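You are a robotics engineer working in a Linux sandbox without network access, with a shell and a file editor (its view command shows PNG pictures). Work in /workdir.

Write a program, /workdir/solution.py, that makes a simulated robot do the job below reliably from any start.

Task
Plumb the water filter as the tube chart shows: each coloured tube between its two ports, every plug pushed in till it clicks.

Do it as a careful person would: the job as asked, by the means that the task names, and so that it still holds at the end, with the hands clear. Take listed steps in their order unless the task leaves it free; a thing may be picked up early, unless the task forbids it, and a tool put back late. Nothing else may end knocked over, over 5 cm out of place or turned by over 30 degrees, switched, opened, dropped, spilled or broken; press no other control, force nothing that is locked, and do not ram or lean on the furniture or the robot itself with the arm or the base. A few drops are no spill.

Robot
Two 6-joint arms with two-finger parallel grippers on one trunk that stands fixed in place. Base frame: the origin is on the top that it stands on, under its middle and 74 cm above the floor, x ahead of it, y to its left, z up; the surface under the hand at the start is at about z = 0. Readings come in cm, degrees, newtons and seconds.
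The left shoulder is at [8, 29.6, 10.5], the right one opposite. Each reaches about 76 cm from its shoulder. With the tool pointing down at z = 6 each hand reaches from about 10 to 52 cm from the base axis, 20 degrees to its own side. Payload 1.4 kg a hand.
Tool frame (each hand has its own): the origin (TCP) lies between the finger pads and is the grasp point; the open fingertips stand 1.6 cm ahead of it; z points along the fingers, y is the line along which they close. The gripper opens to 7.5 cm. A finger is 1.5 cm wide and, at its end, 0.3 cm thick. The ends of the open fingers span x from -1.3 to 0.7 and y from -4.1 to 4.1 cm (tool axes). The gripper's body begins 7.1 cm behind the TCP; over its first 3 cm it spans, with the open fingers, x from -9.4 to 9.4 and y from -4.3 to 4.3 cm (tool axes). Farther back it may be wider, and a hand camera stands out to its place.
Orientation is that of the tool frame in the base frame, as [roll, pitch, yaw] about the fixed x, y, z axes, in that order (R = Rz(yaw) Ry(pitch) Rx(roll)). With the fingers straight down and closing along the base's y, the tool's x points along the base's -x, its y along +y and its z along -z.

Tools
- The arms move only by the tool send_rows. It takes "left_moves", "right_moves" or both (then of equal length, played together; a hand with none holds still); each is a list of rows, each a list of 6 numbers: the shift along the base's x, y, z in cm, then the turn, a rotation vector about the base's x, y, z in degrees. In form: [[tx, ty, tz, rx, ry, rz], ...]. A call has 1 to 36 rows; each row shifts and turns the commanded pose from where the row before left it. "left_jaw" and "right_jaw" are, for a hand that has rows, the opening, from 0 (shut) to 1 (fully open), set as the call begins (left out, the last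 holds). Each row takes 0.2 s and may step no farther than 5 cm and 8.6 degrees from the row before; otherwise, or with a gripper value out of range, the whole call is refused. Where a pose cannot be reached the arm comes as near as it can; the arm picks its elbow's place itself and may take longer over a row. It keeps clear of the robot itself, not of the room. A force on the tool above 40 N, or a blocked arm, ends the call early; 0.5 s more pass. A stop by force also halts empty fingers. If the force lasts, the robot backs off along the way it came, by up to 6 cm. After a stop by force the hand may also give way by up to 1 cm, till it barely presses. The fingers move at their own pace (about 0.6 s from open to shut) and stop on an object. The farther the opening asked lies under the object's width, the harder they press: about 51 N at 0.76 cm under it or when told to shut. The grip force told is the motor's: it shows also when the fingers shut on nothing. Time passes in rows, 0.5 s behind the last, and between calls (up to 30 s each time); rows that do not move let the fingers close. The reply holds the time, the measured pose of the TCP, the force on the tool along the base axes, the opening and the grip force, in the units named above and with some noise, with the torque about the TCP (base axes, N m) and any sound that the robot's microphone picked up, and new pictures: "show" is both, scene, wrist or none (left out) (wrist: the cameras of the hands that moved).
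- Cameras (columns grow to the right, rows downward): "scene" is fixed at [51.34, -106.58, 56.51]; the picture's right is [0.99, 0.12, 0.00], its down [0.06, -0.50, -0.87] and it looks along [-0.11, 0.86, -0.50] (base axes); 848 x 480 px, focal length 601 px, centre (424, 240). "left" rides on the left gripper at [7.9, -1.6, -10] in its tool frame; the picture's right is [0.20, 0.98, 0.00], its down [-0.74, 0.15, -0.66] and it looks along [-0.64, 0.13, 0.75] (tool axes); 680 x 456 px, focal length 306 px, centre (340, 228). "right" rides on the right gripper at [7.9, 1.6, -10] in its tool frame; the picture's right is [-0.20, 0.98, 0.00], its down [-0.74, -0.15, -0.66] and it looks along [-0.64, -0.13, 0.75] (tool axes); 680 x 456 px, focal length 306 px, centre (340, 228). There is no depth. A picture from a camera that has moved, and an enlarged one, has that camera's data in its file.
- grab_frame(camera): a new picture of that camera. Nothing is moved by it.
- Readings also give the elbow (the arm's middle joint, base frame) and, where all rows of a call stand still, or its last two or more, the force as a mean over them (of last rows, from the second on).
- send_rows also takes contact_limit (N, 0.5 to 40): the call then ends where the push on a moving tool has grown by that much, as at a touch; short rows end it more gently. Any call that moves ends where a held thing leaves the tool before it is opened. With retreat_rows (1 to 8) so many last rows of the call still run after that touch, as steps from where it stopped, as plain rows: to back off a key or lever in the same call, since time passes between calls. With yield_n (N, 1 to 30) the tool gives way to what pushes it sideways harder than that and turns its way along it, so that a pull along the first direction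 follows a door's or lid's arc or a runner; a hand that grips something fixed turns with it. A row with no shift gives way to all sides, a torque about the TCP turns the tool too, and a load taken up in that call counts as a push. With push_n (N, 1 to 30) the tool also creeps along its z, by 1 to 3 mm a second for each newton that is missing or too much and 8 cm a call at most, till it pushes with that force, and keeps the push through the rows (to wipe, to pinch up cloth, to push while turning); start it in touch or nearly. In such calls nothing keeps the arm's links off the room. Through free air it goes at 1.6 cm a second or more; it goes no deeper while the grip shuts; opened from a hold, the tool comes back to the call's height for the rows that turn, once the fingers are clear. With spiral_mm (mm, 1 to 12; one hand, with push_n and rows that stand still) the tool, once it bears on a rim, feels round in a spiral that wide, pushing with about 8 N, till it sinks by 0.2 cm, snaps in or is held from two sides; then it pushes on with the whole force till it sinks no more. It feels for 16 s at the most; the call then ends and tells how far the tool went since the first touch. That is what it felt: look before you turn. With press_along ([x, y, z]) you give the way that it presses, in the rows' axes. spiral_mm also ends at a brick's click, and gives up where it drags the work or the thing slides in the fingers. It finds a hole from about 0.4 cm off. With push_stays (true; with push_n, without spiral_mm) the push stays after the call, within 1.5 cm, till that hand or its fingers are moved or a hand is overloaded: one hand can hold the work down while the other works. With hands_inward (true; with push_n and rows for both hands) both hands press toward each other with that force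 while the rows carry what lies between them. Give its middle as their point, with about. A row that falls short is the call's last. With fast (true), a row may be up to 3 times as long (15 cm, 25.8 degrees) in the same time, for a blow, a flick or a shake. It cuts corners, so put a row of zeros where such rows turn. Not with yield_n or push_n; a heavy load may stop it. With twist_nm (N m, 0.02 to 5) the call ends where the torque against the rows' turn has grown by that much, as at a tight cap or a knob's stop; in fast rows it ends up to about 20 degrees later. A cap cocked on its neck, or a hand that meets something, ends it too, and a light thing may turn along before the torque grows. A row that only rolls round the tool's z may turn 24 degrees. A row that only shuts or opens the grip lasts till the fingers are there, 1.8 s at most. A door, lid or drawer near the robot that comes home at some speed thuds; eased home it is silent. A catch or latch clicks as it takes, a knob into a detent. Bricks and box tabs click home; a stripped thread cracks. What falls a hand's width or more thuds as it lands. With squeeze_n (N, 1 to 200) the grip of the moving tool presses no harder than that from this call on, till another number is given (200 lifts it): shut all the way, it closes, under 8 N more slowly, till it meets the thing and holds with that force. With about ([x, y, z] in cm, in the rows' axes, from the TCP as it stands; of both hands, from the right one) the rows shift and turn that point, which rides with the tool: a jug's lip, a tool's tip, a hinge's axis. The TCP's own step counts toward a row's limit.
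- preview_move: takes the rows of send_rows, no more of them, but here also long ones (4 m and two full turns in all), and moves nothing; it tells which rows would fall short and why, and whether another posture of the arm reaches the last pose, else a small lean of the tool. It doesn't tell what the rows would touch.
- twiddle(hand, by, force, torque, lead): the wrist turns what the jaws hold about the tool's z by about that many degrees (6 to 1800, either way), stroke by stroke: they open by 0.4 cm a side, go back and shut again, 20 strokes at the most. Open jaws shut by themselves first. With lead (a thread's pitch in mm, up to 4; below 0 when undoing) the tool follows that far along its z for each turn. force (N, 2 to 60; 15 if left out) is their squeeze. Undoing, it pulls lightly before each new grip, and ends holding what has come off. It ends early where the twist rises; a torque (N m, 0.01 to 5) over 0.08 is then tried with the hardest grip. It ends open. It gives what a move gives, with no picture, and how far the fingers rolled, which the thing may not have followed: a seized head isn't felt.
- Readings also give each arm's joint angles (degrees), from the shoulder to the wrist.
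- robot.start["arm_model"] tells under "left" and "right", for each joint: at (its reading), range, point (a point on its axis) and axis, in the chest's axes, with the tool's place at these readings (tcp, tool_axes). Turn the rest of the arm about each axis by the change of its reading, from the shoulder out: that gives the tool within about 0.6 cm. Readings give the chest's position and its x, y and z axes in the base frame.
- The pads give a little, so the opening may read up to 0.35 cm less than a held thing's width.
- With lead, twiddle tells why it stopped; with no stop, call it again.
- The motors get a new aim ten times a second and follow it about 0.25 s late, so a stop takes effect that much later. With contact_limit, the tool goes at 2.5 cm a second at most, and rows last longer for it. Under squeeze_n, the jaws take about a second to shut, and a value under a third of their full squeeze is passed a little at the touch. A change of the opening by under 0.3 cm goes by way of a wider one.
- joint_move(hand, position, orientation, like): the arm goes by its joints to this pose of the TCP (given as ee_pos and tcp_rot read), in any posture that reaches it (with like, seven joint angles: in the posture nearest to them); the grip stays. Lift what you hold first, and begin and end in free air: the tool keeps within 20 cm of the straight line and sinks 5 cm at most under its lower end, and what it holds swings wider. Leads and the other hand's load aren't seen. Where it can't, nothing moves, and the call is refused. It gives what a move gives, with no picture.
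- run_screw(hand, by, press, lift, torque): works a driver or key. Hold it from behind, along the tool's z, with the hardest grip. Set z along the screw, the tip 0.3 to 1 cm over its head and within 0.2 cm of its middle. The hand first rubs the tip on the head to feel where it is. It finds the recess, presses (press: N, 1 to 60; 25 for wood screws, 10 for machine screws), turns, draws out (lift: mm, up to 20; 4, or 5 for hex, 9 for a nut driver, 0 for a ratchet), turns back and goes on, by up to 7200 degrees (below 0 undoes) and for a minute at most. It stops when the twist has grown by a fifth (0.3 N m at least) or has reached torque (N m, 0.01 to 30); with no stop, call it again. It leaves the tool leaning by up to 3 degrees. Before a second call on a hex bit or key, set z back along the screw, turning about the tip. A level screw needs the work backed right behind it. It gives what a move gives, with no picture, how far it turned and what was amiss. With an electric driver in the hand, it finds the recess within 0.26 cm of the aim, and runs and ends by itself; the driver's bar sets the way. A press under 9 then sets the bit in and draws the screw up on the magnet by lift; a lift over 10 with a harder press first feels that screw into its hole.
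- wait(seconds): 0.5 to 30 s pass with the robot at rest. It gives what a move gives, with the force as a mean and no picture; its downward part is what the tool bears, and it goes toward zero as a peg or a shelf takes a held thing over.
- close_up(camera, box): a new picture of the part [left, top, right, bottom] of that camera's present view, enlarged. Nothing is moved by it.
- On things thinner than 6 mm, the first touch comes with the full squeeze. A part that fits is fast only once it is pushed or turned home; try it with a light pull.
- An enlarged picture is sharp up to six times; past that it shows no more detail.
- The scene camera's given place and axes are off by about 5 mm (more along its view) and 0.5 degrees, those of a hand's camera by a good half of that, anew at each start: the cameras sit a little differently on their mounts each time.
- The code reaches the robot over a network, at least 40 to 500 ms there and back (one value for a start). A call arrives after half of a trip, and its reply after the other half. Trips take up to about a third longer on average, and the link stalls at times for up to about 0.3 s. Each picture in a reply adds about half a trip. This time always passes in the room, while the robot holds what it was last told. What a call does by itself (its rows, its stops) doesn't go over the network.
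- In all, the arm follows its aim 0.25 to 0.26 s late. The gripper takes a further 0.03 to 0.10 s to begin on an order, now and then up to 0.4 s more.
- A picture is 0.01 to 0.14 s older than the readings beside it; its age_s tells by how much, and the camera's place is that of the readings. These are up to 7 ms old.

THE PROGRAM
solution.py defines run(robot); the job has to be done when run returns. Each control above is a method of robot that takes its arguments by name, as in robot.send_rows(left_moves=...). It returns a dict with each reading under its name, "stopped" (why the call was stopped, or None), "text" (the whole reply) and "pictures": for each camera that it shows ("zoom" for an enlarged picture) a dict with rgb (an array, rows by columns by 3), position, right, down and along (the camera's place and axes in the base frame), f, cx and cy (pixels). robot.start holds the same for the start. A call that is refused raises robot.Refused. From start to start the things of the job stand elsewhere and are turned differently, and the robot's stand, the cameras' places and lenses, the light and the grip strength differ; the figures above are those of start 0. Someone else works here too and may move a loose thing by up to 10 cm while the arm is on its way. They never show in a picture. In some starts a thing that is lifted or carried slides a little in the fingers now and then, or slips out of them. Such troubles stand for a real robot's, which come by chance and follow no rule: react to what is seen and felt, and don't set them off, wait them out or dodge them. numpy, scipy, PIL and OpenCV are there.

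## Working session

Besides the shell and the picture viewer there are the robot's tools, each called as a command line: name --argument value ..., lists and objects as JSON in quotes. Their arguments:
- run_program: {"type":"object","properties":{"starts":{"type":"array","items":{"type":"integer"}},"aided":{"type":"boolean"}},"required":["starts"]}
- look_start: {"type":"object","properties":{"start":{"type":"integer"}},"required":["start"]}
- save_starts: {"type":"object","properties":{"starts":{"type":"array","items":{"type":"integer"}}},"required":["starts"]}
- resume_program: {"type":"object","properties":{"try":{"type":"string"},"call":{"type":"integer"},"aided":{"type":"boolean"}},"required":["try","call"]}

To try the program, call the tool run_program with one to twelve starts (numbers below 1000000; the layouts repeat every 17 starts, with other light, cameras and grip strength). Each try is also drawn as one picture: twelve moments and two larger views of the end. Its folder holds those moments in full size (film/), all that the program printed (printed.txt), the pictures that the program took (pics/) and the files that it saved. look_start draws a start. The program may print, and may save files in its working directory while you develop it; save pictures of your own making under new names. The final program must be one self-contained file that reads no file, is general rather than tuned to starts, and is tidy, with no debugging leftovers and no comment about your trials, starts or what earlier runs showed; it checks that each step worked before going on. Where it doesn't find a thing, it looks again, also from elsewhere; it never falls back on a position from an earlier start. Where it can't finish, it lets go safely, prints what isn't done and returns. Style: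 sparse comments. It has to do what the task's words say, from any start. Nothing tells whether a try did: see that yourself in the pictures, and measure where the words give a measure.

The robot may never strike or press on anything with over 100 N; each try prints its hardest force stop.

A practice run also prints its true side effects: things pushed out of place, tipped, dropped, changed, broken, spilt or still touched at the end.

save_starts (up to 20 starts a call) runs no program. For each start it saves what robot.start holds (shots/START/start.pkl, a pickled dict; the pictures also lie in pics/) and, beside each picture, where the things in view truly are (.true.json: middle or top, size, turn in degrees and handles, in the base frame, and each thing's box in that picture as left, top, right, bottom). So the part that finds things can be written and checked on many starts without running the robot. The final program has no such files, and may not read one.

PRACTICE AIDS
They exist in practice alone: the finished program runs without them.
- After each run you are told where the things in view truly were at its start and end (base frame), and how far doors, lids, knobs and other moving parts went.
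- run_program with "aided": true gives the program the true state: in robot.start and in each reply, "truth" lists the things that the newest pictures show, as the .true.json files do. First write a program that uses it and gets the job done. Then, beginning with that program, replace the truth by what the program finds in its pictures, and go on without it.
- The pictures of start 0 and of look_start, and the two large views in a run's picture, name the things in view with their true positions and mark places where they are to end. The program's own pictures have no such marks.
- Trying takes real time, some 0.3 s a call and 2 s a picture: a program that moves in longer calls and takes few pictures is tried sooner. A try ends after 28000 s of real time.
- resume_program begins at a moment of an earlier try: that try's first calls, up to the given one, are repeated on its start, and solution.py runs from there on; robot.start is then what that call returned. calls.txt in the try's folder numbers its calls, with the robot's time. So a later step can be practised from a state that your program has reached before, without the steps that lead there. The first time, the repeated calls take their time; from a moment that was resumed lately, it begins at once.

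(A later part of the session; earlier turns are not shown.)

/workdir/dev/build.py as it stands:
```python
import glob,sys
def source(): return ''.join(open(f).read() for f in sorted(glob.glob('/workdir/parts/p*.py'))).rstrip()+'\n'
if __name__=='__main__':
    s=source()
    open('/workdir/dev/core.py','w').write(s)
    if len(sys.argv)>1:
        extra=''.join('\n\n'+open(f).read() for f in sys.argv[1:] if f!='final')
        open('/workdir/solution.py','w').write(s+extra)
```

```bash
cd /workdir; cat parts/p7*.py; cat dev/g1.py
```

```text
SURVEY = np.array([(-10, -15, 92, 85, 130, -95), (25, -15, 92, 85, 135, -100), (45, -5, 85, 85, 130, -95),
                   (0, -25, 105, 84, 90, 0), (-50, -15, 92, 85, 45, 100), (-20, -15, 92, 85, 50, 95),
                   (15, -15, 92, 85, 45, 100)], float)


class Tube:
    def __init__(self, colour, ports):
        self.colour, self.ports, self.seated = colour, ports, []
        self.length = 16.0
        self.place = None
        self.rests = None  # where the free plug may be once the other is seated
        self.plan = None
        self.misses = 0


class Job:
    def __init__(self, robot):
        self.arm = Arm(robot)
        self.room, self.cal = self.arm.room, self.arm.cal
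        self.white, self.tubes = None, []
        self.held = None  # the plug's middle and axis in the tool's axes, and the side of the other plug

    def port(self, index):
        return apply(self.cal.board, PORT_XYZ[index])

    def shots(self, tube, views):
        return [(view, tint(view, tube.colour, self.white)) for view in views]

    def survey(self):
        """Parks the left arm, and finds the filter, the chart and the tubes."""
        arm, views, chart = self.arm, [], None
        left, right = arm.posture('left'), arm.posture()
        arm.follow([left, np.r_[left[0], -15, 110, 80, 90, 0], PARKED], 'left')
        arm.follow([right, np.r_[right[0], -20, 100, 82, 90, 0]], gap=0)
        for swing in (0, 12, -12):
            for q in SURVEY + [swing, 0, 0, 0, 0, 0]:
                if arm.follow([arm.posture(), q]):
                    raise Setback('the arm was stopped while looking round')
                views.append(arm.look())
            if calibrate(self.cal, views):
                self.white = plate_colour(views, self.cal.board)
                chart = read_chart(views, self.cal.board, self.white)
            if chart:
                break
        else:
            raise Setback('the filter and its chart could not be made out')
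        self.room.chart = chart[0]
        self.tubes = sorted((Tube(*item) for item in chart[1].items()), key=lambda tube: -PORT_XYZ[tube.ports, 1].sum())
        views = [table_view(view, self.room) for view in views]
        for tube in self.tubes:
            shots = self.shots(tube, views)
            plugs = lying_plugs(shots, self.cal.board[:3, 3], 54)
            if plugs:
                self.note_lying(tube, plugs, tube_trace(shots, plugs))
                reach = norm(self.room.tubes[tube.colour][:, :3] - plugs[0][0]).max()
                tube.length = reach - 0.7 if 9 < reach < 20 else tube.length
        self.room.span_table()

    def note_lying(self, tube, plugs, trace=()):
        tube.place = np.mean([plug[0] for plug in plugs], 0)
        parts = [plug_rod(*plug[:2]) for plug in plugs]
        if len(trace):
            parts.append(np.c_[trace, trace, np.full(len(trace), 0.5)])
        else:
            parts += [rods([middle, middle - tube.length * axis], 0.5) for middle, axis, _ in plugs]
        self.room.tubes[tube.colour] = np.concatenate(parts)

    def look_at(self, points, slopes, distances, *more):
        arm = self.arm
        arm.travel(vantage(self.room, arm.posture(), arm.gap, np.atleast_2d(points), slopes, distances, *more))
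        view = arm.look()
        self.follow_filter(view)
        return view

    def follow_filter(self, view):
        """Keeps up with the filter, should it have been moved; tells whether this view shows where it is."""
        empty, board = np.setdiff1d(np.arange(len(PORTS)), list(self.room.plugged)).astype(int), self.cal.board
        ports, eye = self.port(empty), view.camera[:3, 3]
        due = (view.sees(ports[:, None] + np.c_[RING, np.zeros(8)]).all(1) & (angle(eye - ports, UP) < 55)).sum()
        if due < 2:
            return False
        for reach in (0.5, 1.7, None):
            guess = board if reach else (find_board(view, board) or [None])[0]
            moved, agree = (None, 0) if guess is None else match_board(view, guess, empty, reach or 0.5)
            if agree >= max(2, due / 2) or (reach == 0.5 and agree >= due / 3):
                break
        else:
            return False
        change = moved @ inverse(board)
        if norm(apply(change, ports) - ports).min() > 0.3 and agree > 1:
            self.cal.board = moved
            for tube in self.tubes:
                tube.plan = None if norm(moved[:3, 3] - board[:3, 3]) > 1.5 else tube.plan
                if tube.seated:
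                    parts, tube.rests = self.room.tubes[tube.colour], apply(change, tube.rests)
                    parts[:, :6] = apply(change, parts[:, :6].reshape(-1, 3)).reshape(-1, 6)
        return True

    def search_spots(self, tube):
        x, y = grid(np.arange(-10, 80, 18.), np.arange(-80, 40, 18.))
        spots = np.stack([x, y, np.full_like(x, 2)], 1)
        spots = spots[(self.room.overhang(spots) < 8) & (self.room.firm_distance(spots) > 0)]
        if tube.place is None:
            return spots
        return np.r_[[tube.place], spots[np.argsort(norm(spots - tube.place))]]

    def find_free(self, tube):
        """The plugs of a tube that is in no port: where it was last, or else anywhere on the table."""
        for k, spot in enumerate(self.search_spots(tube)):
            try:
                view = self.look_at(spot, (0., 15, 30), (30, 36) if k else (22, 26, 30))
                shots = self.shots(tube, [table_view(view, self.room)])
                plugs = lying_plugs(shots, spot, 20)
                if plugs and (k or len(plugs) < 2 or norm(plugs[0][0] - spot) > 7):
                    spot = plugs[0][0]
                    view = self.look_at(spot, (0., 15, 30), (22, 26, 30))
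                    shots = self.shots(tube, [table_view(view, self.room)])
                    plugs = lying_plugs(shots, spot, 16)
                if plugs and tube.misses < 2:
                    self.note_lying(tube, plugs, tube_trace(shots, plugs))
                    return plugs
                if plugs or self.room.firm_distance(spot, True) < 8:
                    plugs = self.find_raised(tube, [plugs[0][0] if plugs else spot * [1, 1, 0] + 4 * UP], 14, [view])
                if plugs:
                    self.note_lying(tube, plugs)
                    return plugs
            except Setback:
                continue
        raise Setback('it is nowhere to be seen')

    def find_raised(self, tube, spots, reach, views=()):
        """The loose plugs near these spots, in any pose, from two views or more."""
        views, spots = [filter_view(view, self.room) for view in views], np.array(spots)
        centre, distances = spots.mean(0), np.array([20, 24, 29]) * max(reach / 14, 1)
        while len(views) < 4:
            eyes = [view.camera[:3, 3] for view in views]
            view = self.look_at(np.r_[spots + 0.8 * UP, spots - 0.8 * UP], (30., 40, 52), distances, eyes, [tube.colour], reach < 10)
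            views.append(filter_view(view, self.room))
            if len(views) > 1:
                plugs = raised_plugs(self.shots(tube, views), self.room, centre, reach, bool(tube.seated))
                if plugs and plugs[0][2] > (0.48 if tube.colour == 'black' else 0.6):
                    return plugs
                spots = np.array([plug[0] for plug in plugs]) if plugs else spots
        return []

    def confirm(self, tube, plug, closing, lies):
        """Takes a last look at a plug from near by; gives its middle and axis."""
        view, (middle, axis) = self.arm.look(), plug[:2]
        steep = angle(view.camera[:3, 3] - middle, -axis) > 40
        frame = np.stack([axis, closing, np.cross(axis, closing)], 1)
        spread = [0.35 if steep else 0.05, 0.35, 0, 0, 0, 4] if lies else [0.03, 0.15, 0.15, 0, 0, 0]
        *seen, match = fit_plug(self.shots(tube, [view]), middle, axis, spread, frame, pull=0.005)
        if match[0] < 0.28 and tube.misses % 2 == 0:
            raise Setback('its plug is not where it was')
        return seen if lies and match[0] > 0.35 else (middle, axis)

    def close_on(self, T, middle, axis, side):
        arm = self.arm
        arm.settle(T, apply(inverse(T), middle), 3)
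        if not 1.1 < arm.grip(0) < 1.6:
            raise Setback('the fingers missed its plug')
        self.held = (*grip_of(arm.tool, middle, axis), side)

    def take(self, tube, plug, theta, spin, others):
        """Takes a plug of a free tube from above."""
        closing = spun(plug[1], theta, spin)
        gap, shift = finger_room(plug, closing, others)
        self.arm.travel(self.cal.reading(shifted(grasps(*plug[:2], theta, spin), shift + 5 * UP)), gap)
        middle, axis = self.confirm(tube, plug, closing, abs(plug[1][2]) < 0.1 and plug[0][2] < 1)
        T = shifted(grasps(middle, axis, theta, spin), shift)
        self.arm.slide(shifted(T, 0.7 * UP))
        self.close_on(T, middle, axis, np.sign((others[0][0] - middle) @ closing))

    def take_hanging(self, tube, plug, theta, spin):
        T = grasps(*plug[:2], theta, spin)
        way = way_out(self.room, T, plug[1], OPEN)[::-1]
        self.arm.travel(self.cal.reading(way[0]), OPEN)
        self.confirm(tube, plug, T[:3, 1], False)
        self.arm.slide(*way[1:], T, contact_limit=14)
        self.close_on(T, *plug[:2], 0)

    def load(self, tube):
        """The points that a carried tube fills, for poses of the tool."""
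        middle, axis, side = self.held

        def points(tool):
            return densify(u_line(apply(tool, middle), tool[:, :3, :3] @ axis, side * tool[:, :3, 1], tube.length, 0.45), 2)

        return points

    def still_holds(self):
        if not 1.05 < self.arm.gap < 1.6:
            raise Setback('it slipped from the fingers')

    def lift(self, tube, height):
        self.arm.slide(shifted(self.arm.tool, height * UP), step=2)
        self.room.tubes.pop(tube.colour, None)
        self.still_holds()

    def lay_down(self, tube, T):
        arm = self.arm
        arm.travel(self.cal.reading(shifted(T, LIFT * UP)), load=self.load(tube))
        self.still_holds()
        arm.slide(shifted(T, 0.6 * UP))
        arm.settle(T, tries=2)
        middle, axis, side = self.held
        middle, axis = apply(T, middle), unit(T[:3, :3] @ axis * [1, 1, 0])
        self.note_lying(tube, [(middle + k * side * U_WIDTH * T[:3, 1], axis, 1) for k in (0, 1)])
        arm.grip(2.6)
        self.held = None
        arm.slide(shifted(T, 6 * UP), step=2)

    def places(self, tube, start):
        return places_to_lay(self.room, tube.colour, tube.length, max(tube.plan, key=tube.plan.get), start)

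    def first_plug(self, tube):
        """Takes a plug of a free tube to its port, or else lays the tube so that this can be done."""
        room, colour = self.room, tube.colour
        plugs = self.find_free(tube)
        tube.plan = tube.plan or first_ports(room, colour, tube.ports, tube.length)
        if not tube.plan:
            raise Setback('its ports are out of reach')
        direct, indirect, top = [], [], max(tube.plan.values())[0]
        theta, spin = grid(np.r_[np.arange(-130, -14, 5.), np.arange(60, 136, 5.)], np.arange(-180, 180, 15.))
        for plug in plugs:
            others = [other for other in plugs if other is not plug] or [(room.tubes[colour][:, :3].mean(0),)]
            sides = np.sign(spun(plug[1], theta, spin) @ (others[0][0] - plug[0]))
            T = grasps(plug[0], plug[1], theta, spin)
            askew = abs(T[:, 2, 1]) + np.maximum(T[:, 2, 2] + 0.3, 0)
            bonus = -2 * askew - abs(abs(theta) - 90) / 150 + 0.1 * min(plug[2] - 0.6, 0)
            for k in np.flatnonzero((theta == SLANT) & (askew < 0.01)):
                if sides[k] in tube.plan and tube.plan[sides[k]][0] > top - 0.45:
                    rating = ease(room, pick_ways(T[k:k + 1], 9), OPEN, (colour,))[0]
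                    direct.append((rating, plug, theta[k], spin[k], others))
            rated = ease(room, pick_ways(T, LIFT), OPEN, (colour,), 60, bonus)
            for part in (theta > 0, theta < -75, (theta < 0) & (theta >= -75)):
                k = np.where(part, rated, -99).argmax()
                indirect.append((rated[k], (*usual_grip(theta[k]), sides[k]), (plug, theta[k], spin[k], others)))
        if direct and max(way[0] for way in direct) > 0:
            self.take(tube, *max(direct, key=lambda way: way[0])[1:])
            self.lift(tube, 9)
            _, port, bearing = tube.plan[self.held[2]]
            self.arm.travel(self.cal.reading(self.over(self.port(port), bearing, HIGH, BEHIND)), load=self.load(tube))
            self.seat(tube, port, bearing, HIGH)
            return
        places = self.places(tube, tube.place)
        ways = [(rating + lay_way(room, colour, grip, places)[0], how) for rating, grip, how in indirect if rating > -5]
        if not ways or max(way[0] for way in ways) < -5:
            raise Setback('it lies out of reach')
        self.take(tube, *max(ways, key=lambda way: way[0])[1])
        self.lift(tube, LIFT)
        self.put_back(tube, places)

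    def put_back(self, tube, places):
        rating, T = lay_way(self.room, tube.colour, self.held, places)
        if rating < -5:
            raise Setback('there is no place to lay it')
        self.lay_down(tube, T)

    def second_plug(self, tube):
        arm, room = self.arm, self.room
        plugs = self.find_raised(tube, tube.rests, 7) or self.find_raised(tube, [self.seat_of(tube)], 24)
        if not plugs:
            raise Setback('its second plug is not to be seen')
        plug, seat, port = plugs[0], self.seat_of(tube), np.setdiff1d(tube.ports, tube.seated)[0]
        tube.rests = plug[0][None]
        room.tubes[tube.colour] = arch_rods(seat, *plug[:2], tube.length)
        ends = end_ease(room, self.port(port), tube.colour)
        rating, theta, spin, bearing = second_grasp(room, tube.colour, seat, plug, tube.length, ends)
        if rating < -5:
            raise Setback('its second plug is out of reach')
        self.take_hanging(tube, plug, theta, spin)
        arm.slide(shifted(arm.tool, lift_of(plug)), self.over(self.port(port), bearing, LOW, BEHIND))
        self.seat(tube, port, bearing, LOW)

    def seat_of(self, tube):
        return self.port(tube.seated[0]) + PLUG_FRONT * UP

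    def over(self, hole, bearing, height, back=0.0):
        """The tool's pose with the held plug upright and its tip this high over a hole."""
        T = holding(self.held, hole + (PLUG_TIP + height) * UP, -UP, self.room.across(bearing))
        return drawn_back(T, -UP, back, 0)

    def tip(self):
        return self.held[0] + PLUG_TIP * self.held[1]

    def depth(self):
        return PORT_TOP - apply(self.arm.tool, self.tip())[2]

    def sight_hole(self, tube, port):
        """Where the port's hole is seen from just behind it."""
        view, before = self.arm.look(), self.port(port)
        pixels = locate_ports(view, before[None], 0.6)[1]
        if len(pixels):
            return view.on_level(pixels[0], PORT_TOP)
        if not (self.follow_filter(view) or tube.misses) or norm(self.port(port) - before) > 1.5:
            raise Setback('its port is not where it was')
        return self.port(port)

    def measure_grip(self, tube):
        view = self.arm.close_up(apply(self.arm.tool, self.held[0]), 2.2)
        view.hidden[:] = 0
        grip, match = held_plug(self.shots(tube, [view])[0], self.cal.tool(view.q), self.held)
        self.held = (*grip, self.held[2])

    def seat(self, tube, port, bearing, height):
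        """Feels the held plug into a port, pushes it home and lets go."""
        arm, room = self.arm, self.room
        self.still_holds()
        hole = self.sight_hole(tube, port)
        self.measure_grip(tube)
        arm.slide(self.over(hole, bearing, height), self.over(hole, bearing, 0.6))
        self.push_home(self.find_hole(hole, bearing), bearing)
        arm.grip(3.0)
        tube.seated.append(port)
        seat, away = self.seat_of(tube), self.held[2] * room.across(bearing)
        tube.rests = rest_places(room, seat, away) if len(tube.seated) < 2 else hole[None] + PLUG_FRONT * UP
        tube.misses, self.held = 0, None
        room.tubes[tube.colour] = arch_rods(seat, tube.rests[0], unit(-UP - 0.15 * away), tube.length)
        way = way_out(room, arm.tool, -UP, arm.gap)
        room.plugged.add(port)
        arm.slide(*way)

    def find_hole(self, hole, bearing):
        """Pokes round where a hole should be till the stem sinks in; gives the place."""
        arm, tip = self.arm, self.tip()
        ahead, aside = self.room.across(bearing + np.array([90, 0]))
        x, y = grid(*[np.arange(-0.7, 0.71, 0.07)] * 2)
        spots, odds = hole + x[:, None] * ahead + y[:, None] * aside, (1 + (x / 0.25) ** 2 + (y / 0.16) ** 2) ** -2
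        catch = np.exp(-(norm(spots[:, None] - spots) / 0.2) ** 2)
        aim, arm.clicks = hole, 0
        for _ in range(10):
            above, below = self.over(aim, bearing, 0.45), self.over(aim, bearing, -0.45)
            arm.settle(above, tip, 2)
            arm.press(tip, (shifted(above, (arm.tool[2, 3] - above[2, 3]) * UP), 0, 0), (below, 0, 3), (below, 0, 1), (below, -8, 2))
            if self.depth() > 0.85:
                return aim
            self.still_holds()
            odds *= 1 - 0.9 * np.exp(-(norm((spots - apply(arm.tool, tip) - 0.15 * ahead)[:, :2]) / 0.19) ** 4)
            aim = spots[(catch @ odds).argmax()]
            arm.press(tip, (shifted(above, 0.3 * UP), 0, 3), (self.over(aim, bearing, 0.6), 0, 2))
        raise Setback('its plug did not find the hole')

    def push_home(self, hole, bearing):
        """Pushes a plug whose stem is in its hole till it clicks, and tries it with a light pull."""
        arm = self.arm
        for force in (21, 26, 29):
            seated = self.over(hole, bearing, -STEM)
            arm.press(self.tip(), (seated, -force, 4))
            if arm.clicks or force == 29:
                break
            self.take_anew(hole, bearing)
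        pushed = self.depth()
        arm.press(self.tip(), (seated, 6 if arm.clicks else 11, 5))
        holds = pushed - self.depth() < 1.4
        arm.press(self.tip(), (seated, 0, 2))
        if not holds:
            raise Setback('its plug did not click home')

    def take_anew(self, hole, bearing):
        """Lets a plug that stands askew in its hole right itself, and grips it again."""
        arm, middle = self.arm, hole + (PLUG_TIP - CATCH) * UP
        arm.press(self.tip(), (self.over(hole, bearing, -CATCH), 0, 4))
        arm.grip(2.2)
        self.close_on(holding(usual_grip(slant_of(self.held)), middle, -UP, self.room.across(bearing)), middle, -UP, self.held[2])
        arm.aim = self.cal.reading(self.over(hole, bearing, -CATCH))

    def hang_back(self, tube):
        """Brings a second plug back beside the first, onto a cartridge if there is one."""
        arm, seat = self.arm, self.seat_of(tube)
        here = apply(arm.tool, self.held[0])
        toward = azimuth(tube.rests[0] - seat) + np.arange(-60, 61, 5.)
        rests = np.concatenate([rest_places(self.room, seat, heading(a))[-1:] for a in toward])
        rest = rests[(norm(rests - tube.rests[0]) - 2 * rests[:, 2]).argmin()]
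        arm.slide(*(shifted(arm.tool, step) for step in (2 * UP, (rest - here) * [1, 1, 0] + 2 * UP)))
        tube.rests = rest[None]
        arm.slide(shifted(arm.tool, (max(rest[2], 7) - here[2] - 2) * UP), contact_limit=4)

    def let_go(self, tube):
        """Puts down what the hand holds and gets the hand clear."""
        arm = self.arm
        try:
            if self.held is not None and arm.gap > 1:
                if tube.seated:
                    self.hang_back(tube)
                else:
                    arm.slide(shifted(arm.tool, max(LIFT + 2 - arm.tool[2, 3], 0) * UP))
                    self.put_back(tube, self.places(tube, arm.tool[:3, 3]))
                    return
        except Setback:
            pass
        if self.held is not None and not tube.seated:
            tube.place = arm.tool[:3, 3] * [1, 1, 0] + PLUG_RADIUS * UP
        self.held = None
        arm.grip(3.0)
        arm.back_off()

    def step(self, tube):
        try:
            self.second_plug(tube) if tube.seated else self.first_plug(tube)
        except Setback as setback:
            print(f'{tube.colour} tube: {setback}')
            tube.misses += 1
            self.let_go(tube)
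            if tube.misses % 2 == 0 or 'port' in str(setback):
                self.inspect()

    def inspect(self):
        """Looks over the filter, and takes ports that are empty off the list of those done."""
        for y in (10, -10):
            view = self.look_at(apply(self.cal.board, [0, y, PORT_TOP + 1]), (15., 30, 45), (30, 36), (), COLOURS)
            empty = set(locate_ports(view, self.port(np.arange(len(PORTS))), 0.3)[0])
            self.room.plugged -= empty
            for tube in self.tubes:
                if set(tube.seated) & empty:
                    print(f'{tube.colour} tube: a plug has come out')
                    tube.place, tube.seated = self.seat_of(tube), [port for port in tube.seated if port not in empty]

    def plumb(self):
        for _ in range(2):
            for tube in self.tubes:
                tube.misses, steps = 0, 0
                while len(tube.seated) < 2 and tube.misses < 6 and steps < 14:
                    self.step(tube)
                    steps += 1
            self.inspect()
            if all(len(tube.seated) == 2 for tube in self.tubes):
                return


def run(robot):
    job = Job(robot)
    try:
        job.survey()
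        job.plumb()
    except (Setback, robot.Refused) as setback:
        print(f'Stopped: {setback}')
    for tube in job.tubes:
        missing = [PORT_NAMES[port] for port in tube.ports if port not in tube.seated]
        if missing:
            print(f'Not done: the {tube.colour} tube is not plugged into {" and ".join(missing)}')
    if job.tubes and all(len(tube.seated) == 2 for tube in job.tubes):
        print('All tubes are plugged in.')
from t1 import *
cals=pickle.load(open('cals.pkl','rb')); W=pickle.load(open('world.pkl','rb'))
CH={'red':[0,11],'orange':[1,10],'yellow':[2,9],'green':[3,8],'black':[4,7],'blue':[5,6]}
for s in (list(map(int,sys.argv[1:])) or sorted(W)):
    cal=cals[s][1]; room=Room(cal,PARKED); room.chart=W[s][1]; L={}
    for c,(pl,tr) in W[s][2].items():
        room.tubes[c]=np.concatenate([np.c_[tr,tr,np.full(len(tr),.55)]]+[plug_rod(*p[:2]) for p in pl]); L[c]=norm(tr-pl[0][0]).max()
    room.span_table(); print('start',s)
    for c,ports in CH.items():
        t=time.time(); ln=L[c]-.7; best=first_ports(room,c,np.array(ports),ln); t1=time.time()-t
        side=max(best,key=best.get); t=time.time(); P=places_to_lay(room,c,ln,side,W[s][2][c][0][0][0]); t2=time.time()-t
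        print(' %-6s L%.1f'%(c,ln),' '.join('%+d:%.2f p%d b%d'%(k,v[0],v[1],wrap(v[2]-cal.values[21])) for k,v in best.items()),'| places',len(P[0]),'%.2f'%P[2].max() if len(P[0]) else '',P[0][P[2].argmax()][:2] if len(P[0]) else '',P[1][P[2].argmax()] if len(P[0]) else '','%.1fs %.1fs'%(t1,t2))
        a,b=apply(cal.board,PORT_XYZ[ports])+1.15*UP; room.tubes[c]=arch_rods(a,b,-UP,ln)
```

```bash
cd /workdir/dev; sed -i 's/wrap(v\[2\]-cal.values\[21\])/wrap(v[2])/' g1.py; python3 build.py wrap.py; cat t1.py | head -40; time python3 g1.py 0 2 5 6 2>&1 | tail -40
```

```text
from core import *
import pickle,glob,time,sys
np.set_printoptions(precision=2,suppress=True,linewidth=200)
def load(d):
    log=pickle.load(open(d+'/log.pkl','rb')); out=[]
    for name,k,r in log:
        if 'right' in r.get('pictures',{}) and 'time' in r: out.append(r)
    return out
def mkviews(rs,cal=None):
    if cal is None:
        r=rs[0]; cal=Calibration('right',inverse(reading_pose(r,'right'))@camera_pose(r['pictures']['right']))
    vs=[]
    for r in rs:
        p=r['pictures']['right']; q=joints('right',camera_pose(p)@inverse(cal.given_mount))
        vs.append(View(p,cal.tool(q)@cal.mount,q,r['right_grip_width']))
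    return cal,vs
def calibrate(cal,vs):
    fs=[find_board(v) for v in vs]
    n=[0 if f is None else len(f[1]) for f in fs]
    k=int(np.argmax(n)); B=fs[k][0]; cal.values[19:]=B[0,3],B[1,3],azimuth(B[:3,0])
    cal.note(vs[k],*fs[k][1:]); 
    for v,f,m in zip(vs,fs,n):
        if v is not vs[k] and m>=5 and norm(f[0][:3,3]-B[:3,3])<6: cal.note(v,*f[1:])
    cal.fit()
    m=[]
    for it in range(2):
        cal.sightings=[];m=[]
        for v in vs:
            v.camera=cal.tool(v.q)@cal.mount
            f,px=locate_ports(v,apply(cal.board,PORT_XYZ),.8 if it==0 else .4); m.append(len(f))
            if len(f)>=2: cal.note(v,f,px)
        cal.fit()
    for v in vs: v.camera=cal.tool(v.q)@cal.mount
    return n,m
if __name__=='__main__':
  out={}
  for d in sorted(glob.glob('../runs/00[78]_*')):
    t=time.time(); cal,vs=mkviews(load(d)); n,m=calibrate(cal,vs)
    e=[];e2=[]
    for v in vs:
start 0
 red    L14.3 +1:1.85 p11 b-150 -1:2.36 p11 b-20 | places 241 0.76 [ 60.  -47.5] 320.0 5.8s 1.6s
 orange L15.6 +1:-0.57 p10 b-180 -1:0.10 p10 b-30 | places 247 0.79 [22.5 15. ] 20.0 1.4s 1.6s
 yellow L15.9 +1:-0.48 p9 b160 -1:-0.08 p9 b-70 | places 293 0.84 [ 47.5 -45. ] 40.0 2.3s 2.1s
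 green  L16.3 +1:0.76 p8 b150 -1:1.46 p8 b-60 | places 276 0.61 [ 25. -50.] 340.0 3.9s 1.3s
 black  L16.3 +1:2.05 p4 b-90 -1:0.93 p7 b-60 | places 299 0.82 [ 57.5 -35. ] 40.0 3.0s 1.1s
 blue   L9.2 +1:2.55 p5 b-90 -1:1.40 p6 b-80 | places 220 0.83 [12.5  5. ] 100.0 2.7s 1.4s
start 2
 red    L14.4 +1:2.65 p0 b10 -1:2.87 p11 b0 | places 254 0.86 [ 40. -55.] 0.0 5.5s 2.0s
 orange L15.3 +1:2.92 p1 b0 -1:2.22 p10 b0 | places 283 0.75 [52.5 10. ] 50.0 3.3s 2.8s
 yellow L16.2 +1:2.48 p2 b-10 -1:1.42 p9 b-10 | places 300 0.85 [ 20.  -52.5] 340.0 1.9s 1.5s
 green  L15.6 +1:2.45 p3 b-40 -1:1.73 p8 b-30 | places 296 0.85 [20.   2.5] 50.0 1.9s 1.3s
 black  L16.4 +1:2.31 p4 b-40 -1:2.49 p7 b-40 | places 295 0.84 [ 55. -50.] 30.0 1.4s 0.9s
 blue   L9.8 +1:2.63 p5 b-70 -1:2.01 p6 b-70 | places 271 0.88 [37.5  2.5] 0.0 1.5s 0.9s
start 5
 red    L14.4 +1:2.65 p0 b10 -1:2.88 p11 b0 | places 191 0.75 [ 32.5 -67.5] 270.0 3.0s 1.9s
 orange L15.5 +1:2.85 p1 b0 -1:2.25 p10 b0 | places 283 0.78 [55.  0.] 10.0 4.8s 3.4s
 yellow L16.1 +1:2.56 p2 b-10 -1:1.48 p9 b-10 | places 300 0.87 [ 20.  -57.5] 320.0 2.8s 3.3s
 green  L16.1 +1:2.56 p3 b-40 -1:2.00 p8 b-30 | places 297 0.85 [22.5  0. ] 30.0 4.2s 3.0s
 black  L16.2 +1:2.54 p4 b-40 -1:2.68 p7 b-40 | places 297 0.87 [ 45.  -57.5] 0.0 2.9s 1.2s
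 blue   L9.6 +1:2.90 p5 b-70 -1:2.03 p6 b-70 | places 258 0.87 [32.5  0. ] 0.0 2.2s 1.7s
start 6
 red    L14.4 +1:2.36 p0 b-20 -1:2.42 p11 b-30 | places 294 0.78 [ 42.5 -40. ] 0.0 2.2s 4.4s
 orange L15.6 +1:2.83 p1 b-40 -1:1.48 p1 b-150 | places 291 0.84 [32.5 17.5] 10.0 1.7s 3.3s
 yellow L15.9 +1:2.39 p2 b-50 -1:0.71 p2 b-170 | places 300 0.86 [ 57.5 -40. ] 30.0 0.8s 2.2s
 green  L16.5 +1:1.69 p3 b-60 -1:1.49 p8 b-60 | places 288 0.83 [ 12.5 -10. ] 110.0 1.3s 2.7s
 black  L16.5 +1:1.58 p4 b-70 -1:-1.04 p4 b170 | places 300 0.77 [ 60.  -37.5] 30.0 1.6s 2.1s
 blue   L10.4 +1:2.59 p5 b-70 -1:1.45 p6 b-70 | places 252 0.89 [22.5  5. ] 30.0 0.8s 1.0s
real	1m53.835s
user	2m45.708s
sys	0m10.685s
```

run_program --starts '[2,5,6,9]' --aided true

```text
start 2: the program ran to its end; ended at 530 s after 219 calls; force stops 0; side effects: none; picture: runs/022_start2/film.png
truly, at the start (base frame, cm): red tube middle [38.3, -61.5, 0.4]; red tube plug middle [33.8, -53.3, 0.8], turned 16.0 degrees; red tube plug middle [38.9, -52.2, 0.8], turned -172.0 degrees; orange tube middle [46.1, 9.3, 0.4]; orange tube plug middle [44.4, -0.7, 0.8], turned 175.0 degrees; orange tube plug middle [49.5, -0.2, 0.8], turned 16.0 degrees; yellow tube middle [18.7, -61.7, 0.4]; yellow tube plug middle [15.3, -52.2, 0.8], turned 10.0 degrees; yellow tube plug middle [20.4, -51.7, 0.8], turned -179.0 degrees; green tube middle [21.2, 10.5, 0.4]; blue tube middle [34.9, 6.3, 0.5]; blue tube plug middle [32.6, -0.7, 0.8], turned 178.0 degrees; black tube middle [53.3, -59.7, 0.4]; black tube plug middle [51.9, -49.5, 0.8], turned -2.0 degrees; black tube plug middle [57.1, -50.2, 0.8], turned 169.0 degrees; water filter unit middle [33.9, -26.4, 3.0], turned -94.0 degrees
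truly, at the end (base frame, cm): red tube middle [36.6, -12.0, 15.2]; red tube plug middle [43.0, -15.9, 6.9], turned 86.0 degrees; red tube plug middle [30.1, -8.5, 6.9], turned 105.0 degrees; orange tube middle [34.5, -18.5, 15.8]; orange tube plug middle [26.2, -14.9, 7.0], turned -97.0 degrees; orange tube plug middle [42.6, -22.9, 6.9], turned -97.0 degrees; yellow tube middle [18.7, -61.7, 0.4]; yellow tube plug middle [15.3, -52.2, 0.8], turned 10.0 degrees; yellow tube plug middle [20.4, -51.7, 0.8], turned -179.0 degrees; green tube middle [21.2, 10.5, 0.4]; green tube plug middle [17.5, 0.9, 0.8], turned 169.0 degrees; blue tube middle [34.5, 6.3, 0.5]; blue tube plug middle [31.7, -0.6, 0.8], turned 11.0 degrees; black tube middle [53.3, -59.7, 0.4]; black tube plug middle [51.9, -49.5, 0.8], turned -2.0 degrees; black tube plug middle [57.1, -50.2, 0.8], turned 169.0 degrees
red tube: its plug did not find the hole
orange tube: its port is not where it was
orange tube: there is no place to look from
yellow tube: it lies out of reach
aborted
time 530 calls 219 cpu 109 real 908

start 5: the program ran to its end; ended at 300 s after 117 calls; force stops 0; side effects: none; picture: runs/022_start5/film.png
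truly, at the start (base frame, cm): red tube middle [37.0, -66.4, 0.4]; red tube plug middle [34.4, -57.5, 0.8], turned 3.0 degrees; red tube plug middle [39.6, -57.5, 0.8], turned 175.0 degrees; orange tube middle [46.5, 13.5, 0.4]; orange tube plug middle [44.1, 3.7, 0.8], turned 171.0 degrees; orange tube plug middle [49.3, 3.8, 0.8], turned 12.0 degrees; yellow tube middle [23.9, -66.6, 0.4]; yellow tube plug middle [22.2, -56.7, 0.8], turned -1.0 degrees; yellow tube plug middle [27.4, -57.2, 0.8], turned 170.0 degrees; green tube middle [29.6, 11.4, 0.4]; green tube plug middle [28.5, 1.2, 0.8], turned -15.0 degrees; blue tube middle [39.2, 8.2, 0.5]; blue tube plug middle [34.1, 3.0, 0.8], turned 152.0 degrees; black tube middle [46.7, -66.7, 0.4]; black tube plug middle [42.9, -57.2, 0.8], turned 12.0 degrees; black tube plug middle [48.1, -56.5, 0.8], turned -177.0 degrees
truly, at the end (base frame, cm): red tube middle [39.1, -13.6, 15.3]; red tube plug middle [45.4, -17.8, 6.9], turned 74.0 degrees; red tube plug middle [32.6, -10.0, 6.9], turned 84.0 degrees; orange tube middle [46.5, 13.5, 0.4]; orange tube plug middle [44.1, 3.7, 0.8], turned 171.0 degrees; orange tube plug middle [49.3, 3.8, 0.8], turned 12.0 degrees; yellow tube middle [23.9, -66.6, 0.4]; yellow tube plug middle [22.2, -56.7, 0.8], turned 0.0 degrees; yellow tube plug middle [27.4, -57.2, 0.8], turned 171.0 degrees; green tube middle [29.6, 11.4, 0.4]; green tube plug middle [23.6, 3.1, 0.8], turned 154.0 degrees; green tube plug middle [28.5, 1.2, 0.8], turned -15.0 degrees; blue tube middle [39.2, 8.2, 0.5]; blue tube plug middle [34.1, 3.0, 0.8], turned 152.0 degrees; black tube middle [46.7, -66.7, 0.4]; black tube plug middle [43.0, -57.1, 0.8], turned -175.0 degrees
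red tube: it lies out of reach
red tube: it lies out of reach
orange tube: it lies out of reach
orange tube: it lies out of reach
aborted
time 299 calls 117 cpu 79 real 441

start 6: the program ran to its end; ended at 140 s after 44 calls; force stops 0; side effects: none; picture: runs/022_start6/film.png
truly, at the start (base frame, cm): red tube middle [63.7, -44.1, 0.4]; red tube plug middle [57.8, -36.9, 0.8], turned 27.0 degrees; red tube plug middle [62.5, -34.9, 0.8], turned -161.0 degrees; orange tube middle [19.0, 16.0, 0.4]; orange tube plug middle [27.2, 10.1, 0.8], turned -122.0 degrees; orange tube plug middle [29.0, 14.9, 0.8], turned 80.0 degrees; yellow tube middle [57.5, -49.3, 0.4]; yellow tube plug middle [49.5, -43.2, 0.8], turned 42.0 degrees; yellow tube plug middle [53.6, -40.0, 0.8], turned -147.0 degrees; green tube middle [9.6, 2.0, 0.6]; green tube plug middle [4.9, -7.0, 0.7], turned 168.0 degrees; green tube plug middle [9.4, -8.1, 0.7], turned 165.0 degrees; blue tube middle [13.3, 2.4, 0.8]; blue tube plug middle [20.0, -0.7, 0.8], turned 60.0 degrees; blue tube plug middle [20.2, 4.7, 0.8], turned 90.0 degrees; black tube middle [74.6, -31.2, 0.4]
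truly, at the end (base frame, cm): red tube middle [63.7, -44.1, 0.4]; red tube plug middle [57.8, -36.9, 0.8], turned 27.0 degrees; red tube plug middle [62.5, -34.9, 0.8], turned -161.0 degrees; orange tube middle [19.0, 16.0, 0.4]; orange tube plug middle [27.2, 10.1, 0.8], turned -122.0 degrees; orange tube plug middle [29.0, 14.9, 0.8], turned 80.0 degrees; yellow tube middle [57.5, -49.3, 0.4]; yellow tube plug middle [49.5, -43.2, 0.8], turned 42.0 degrees; yellow tube plug middle [53.6, -40.0, 0.8], turned -147.0 degrees; green tube middle [9.6, 2.0, 0.6]; green tube plug middle [4.9, -7.0, 0.7], turned 168.0 degrees; green tube plug middle [9.4, -8.1, 0.7], turned 165.0 degrees; blue tube middle [13.3, 2.4, 0.8]; blue tube plug middle [20.0, -0.7, 0.8], turned 60.0 degrees; blue tube plug middle [20.2, 4.7, 0.8], turned 90.0 degrees; black tube middle [74.6, -31.2, 0.4]
red tube: it lies out of reach
red tube: it lies out of reach
red tube: it lies out of reach
red tube: it lies out of reach
aborted
time 140 calls 44 cpu 67 real 234

start 9: the program ran to its end; ended at 125 s after 40 calls; force stops 0; side effects: none; picture: runs/022_start9/film.png
truly, at the start (base frame, cm): red tube middle [67.9, -39.8, 1.0]; red tube plug middle [58.9, -37.4, 0.8], turned -101.0 degrees; red tube plug middle [61.0, -33.8, 0.7], turned -115.0 degrees; orange tube middle [29.5, 25.4, 0.4]; orange tube plug middle [30.2, 15.4, 0.8], turned -171.0 degrees; orange tube plug middle [35.1, 17.1, 0.8], turned 30.0 degrees; yellow tube middle [55.6, -53.0, 0.4]; yellow tube plug middle [51.1, -43.9, 0.8], turned 16.0 degrees; yellow tube plug middle [56.2, -42.9, 0.8], turned -173.0 degrees; green tube middle [10.1, 8.4, 0.4]; green tube plug middle [10.5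, -1.8, 0.8], turned -169.0 degrees; blue tube middle [20.5, 13.8, 0.5]; blue tube plug middle [22.4, 6.8, 0.8], turned -148.0 degrees; black tube middle [72.5, -36.6, 0.6]; black tube plug middle [65.9, -29.0, 0.8], turned -124.0 degrees; black tube plug middle [69.5, -26.8, 0.7], turned -149.0 degrees
truly, at the end (base frame, cm): red tube middle [67.9, -39.8, 1.0]; red tube plug middle [58.9, -37.4, 0.8], turned -101.0 degrees; red tube plug middle [61.0, -33.8, 0.7], turned -115.0 degrees; orange tube middle [29.5, 25.4, 0.4]; orange tube plug middle [30.2, 15.4, 0.8], turned -171.0 degrees; orange tube plug middle [35.1, 17.1, 0.8], turned 30.0 degrees; yellow tube middle [55.6, -53.0, 0.4]; yellow tube plug middle [51.1, -43.9, 0.8], turned 16.0 degrees; yellow tube plug middle [56.2, -42.9, 0.8], turned -173.0 degrees; green tube middle [10.1, 8.4, 0.4]; green tube plug middle [10.5, -1.8, 0.8], turned -169.0 degrees; blue tube middle [20.5, 13.8, 0.5]; blue tube plug middle [22.4, 6.8, 0.8], turned -148.0 degrees; black tube middle [72.5, -36.6, 0.6]; black tube plug middle [65.9, -29.0, 0.8], turned -124.0 degrees; black tube plug middle [69.5, -26.8, 0.7], turned -149.0 degrees
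red tube: it lies out of reach
red tube: it lies out of reach
red tube: it lies out of reach
red tube: it lies out of reach
aborted
time 125 calls 40 cpu 62 real 216
```

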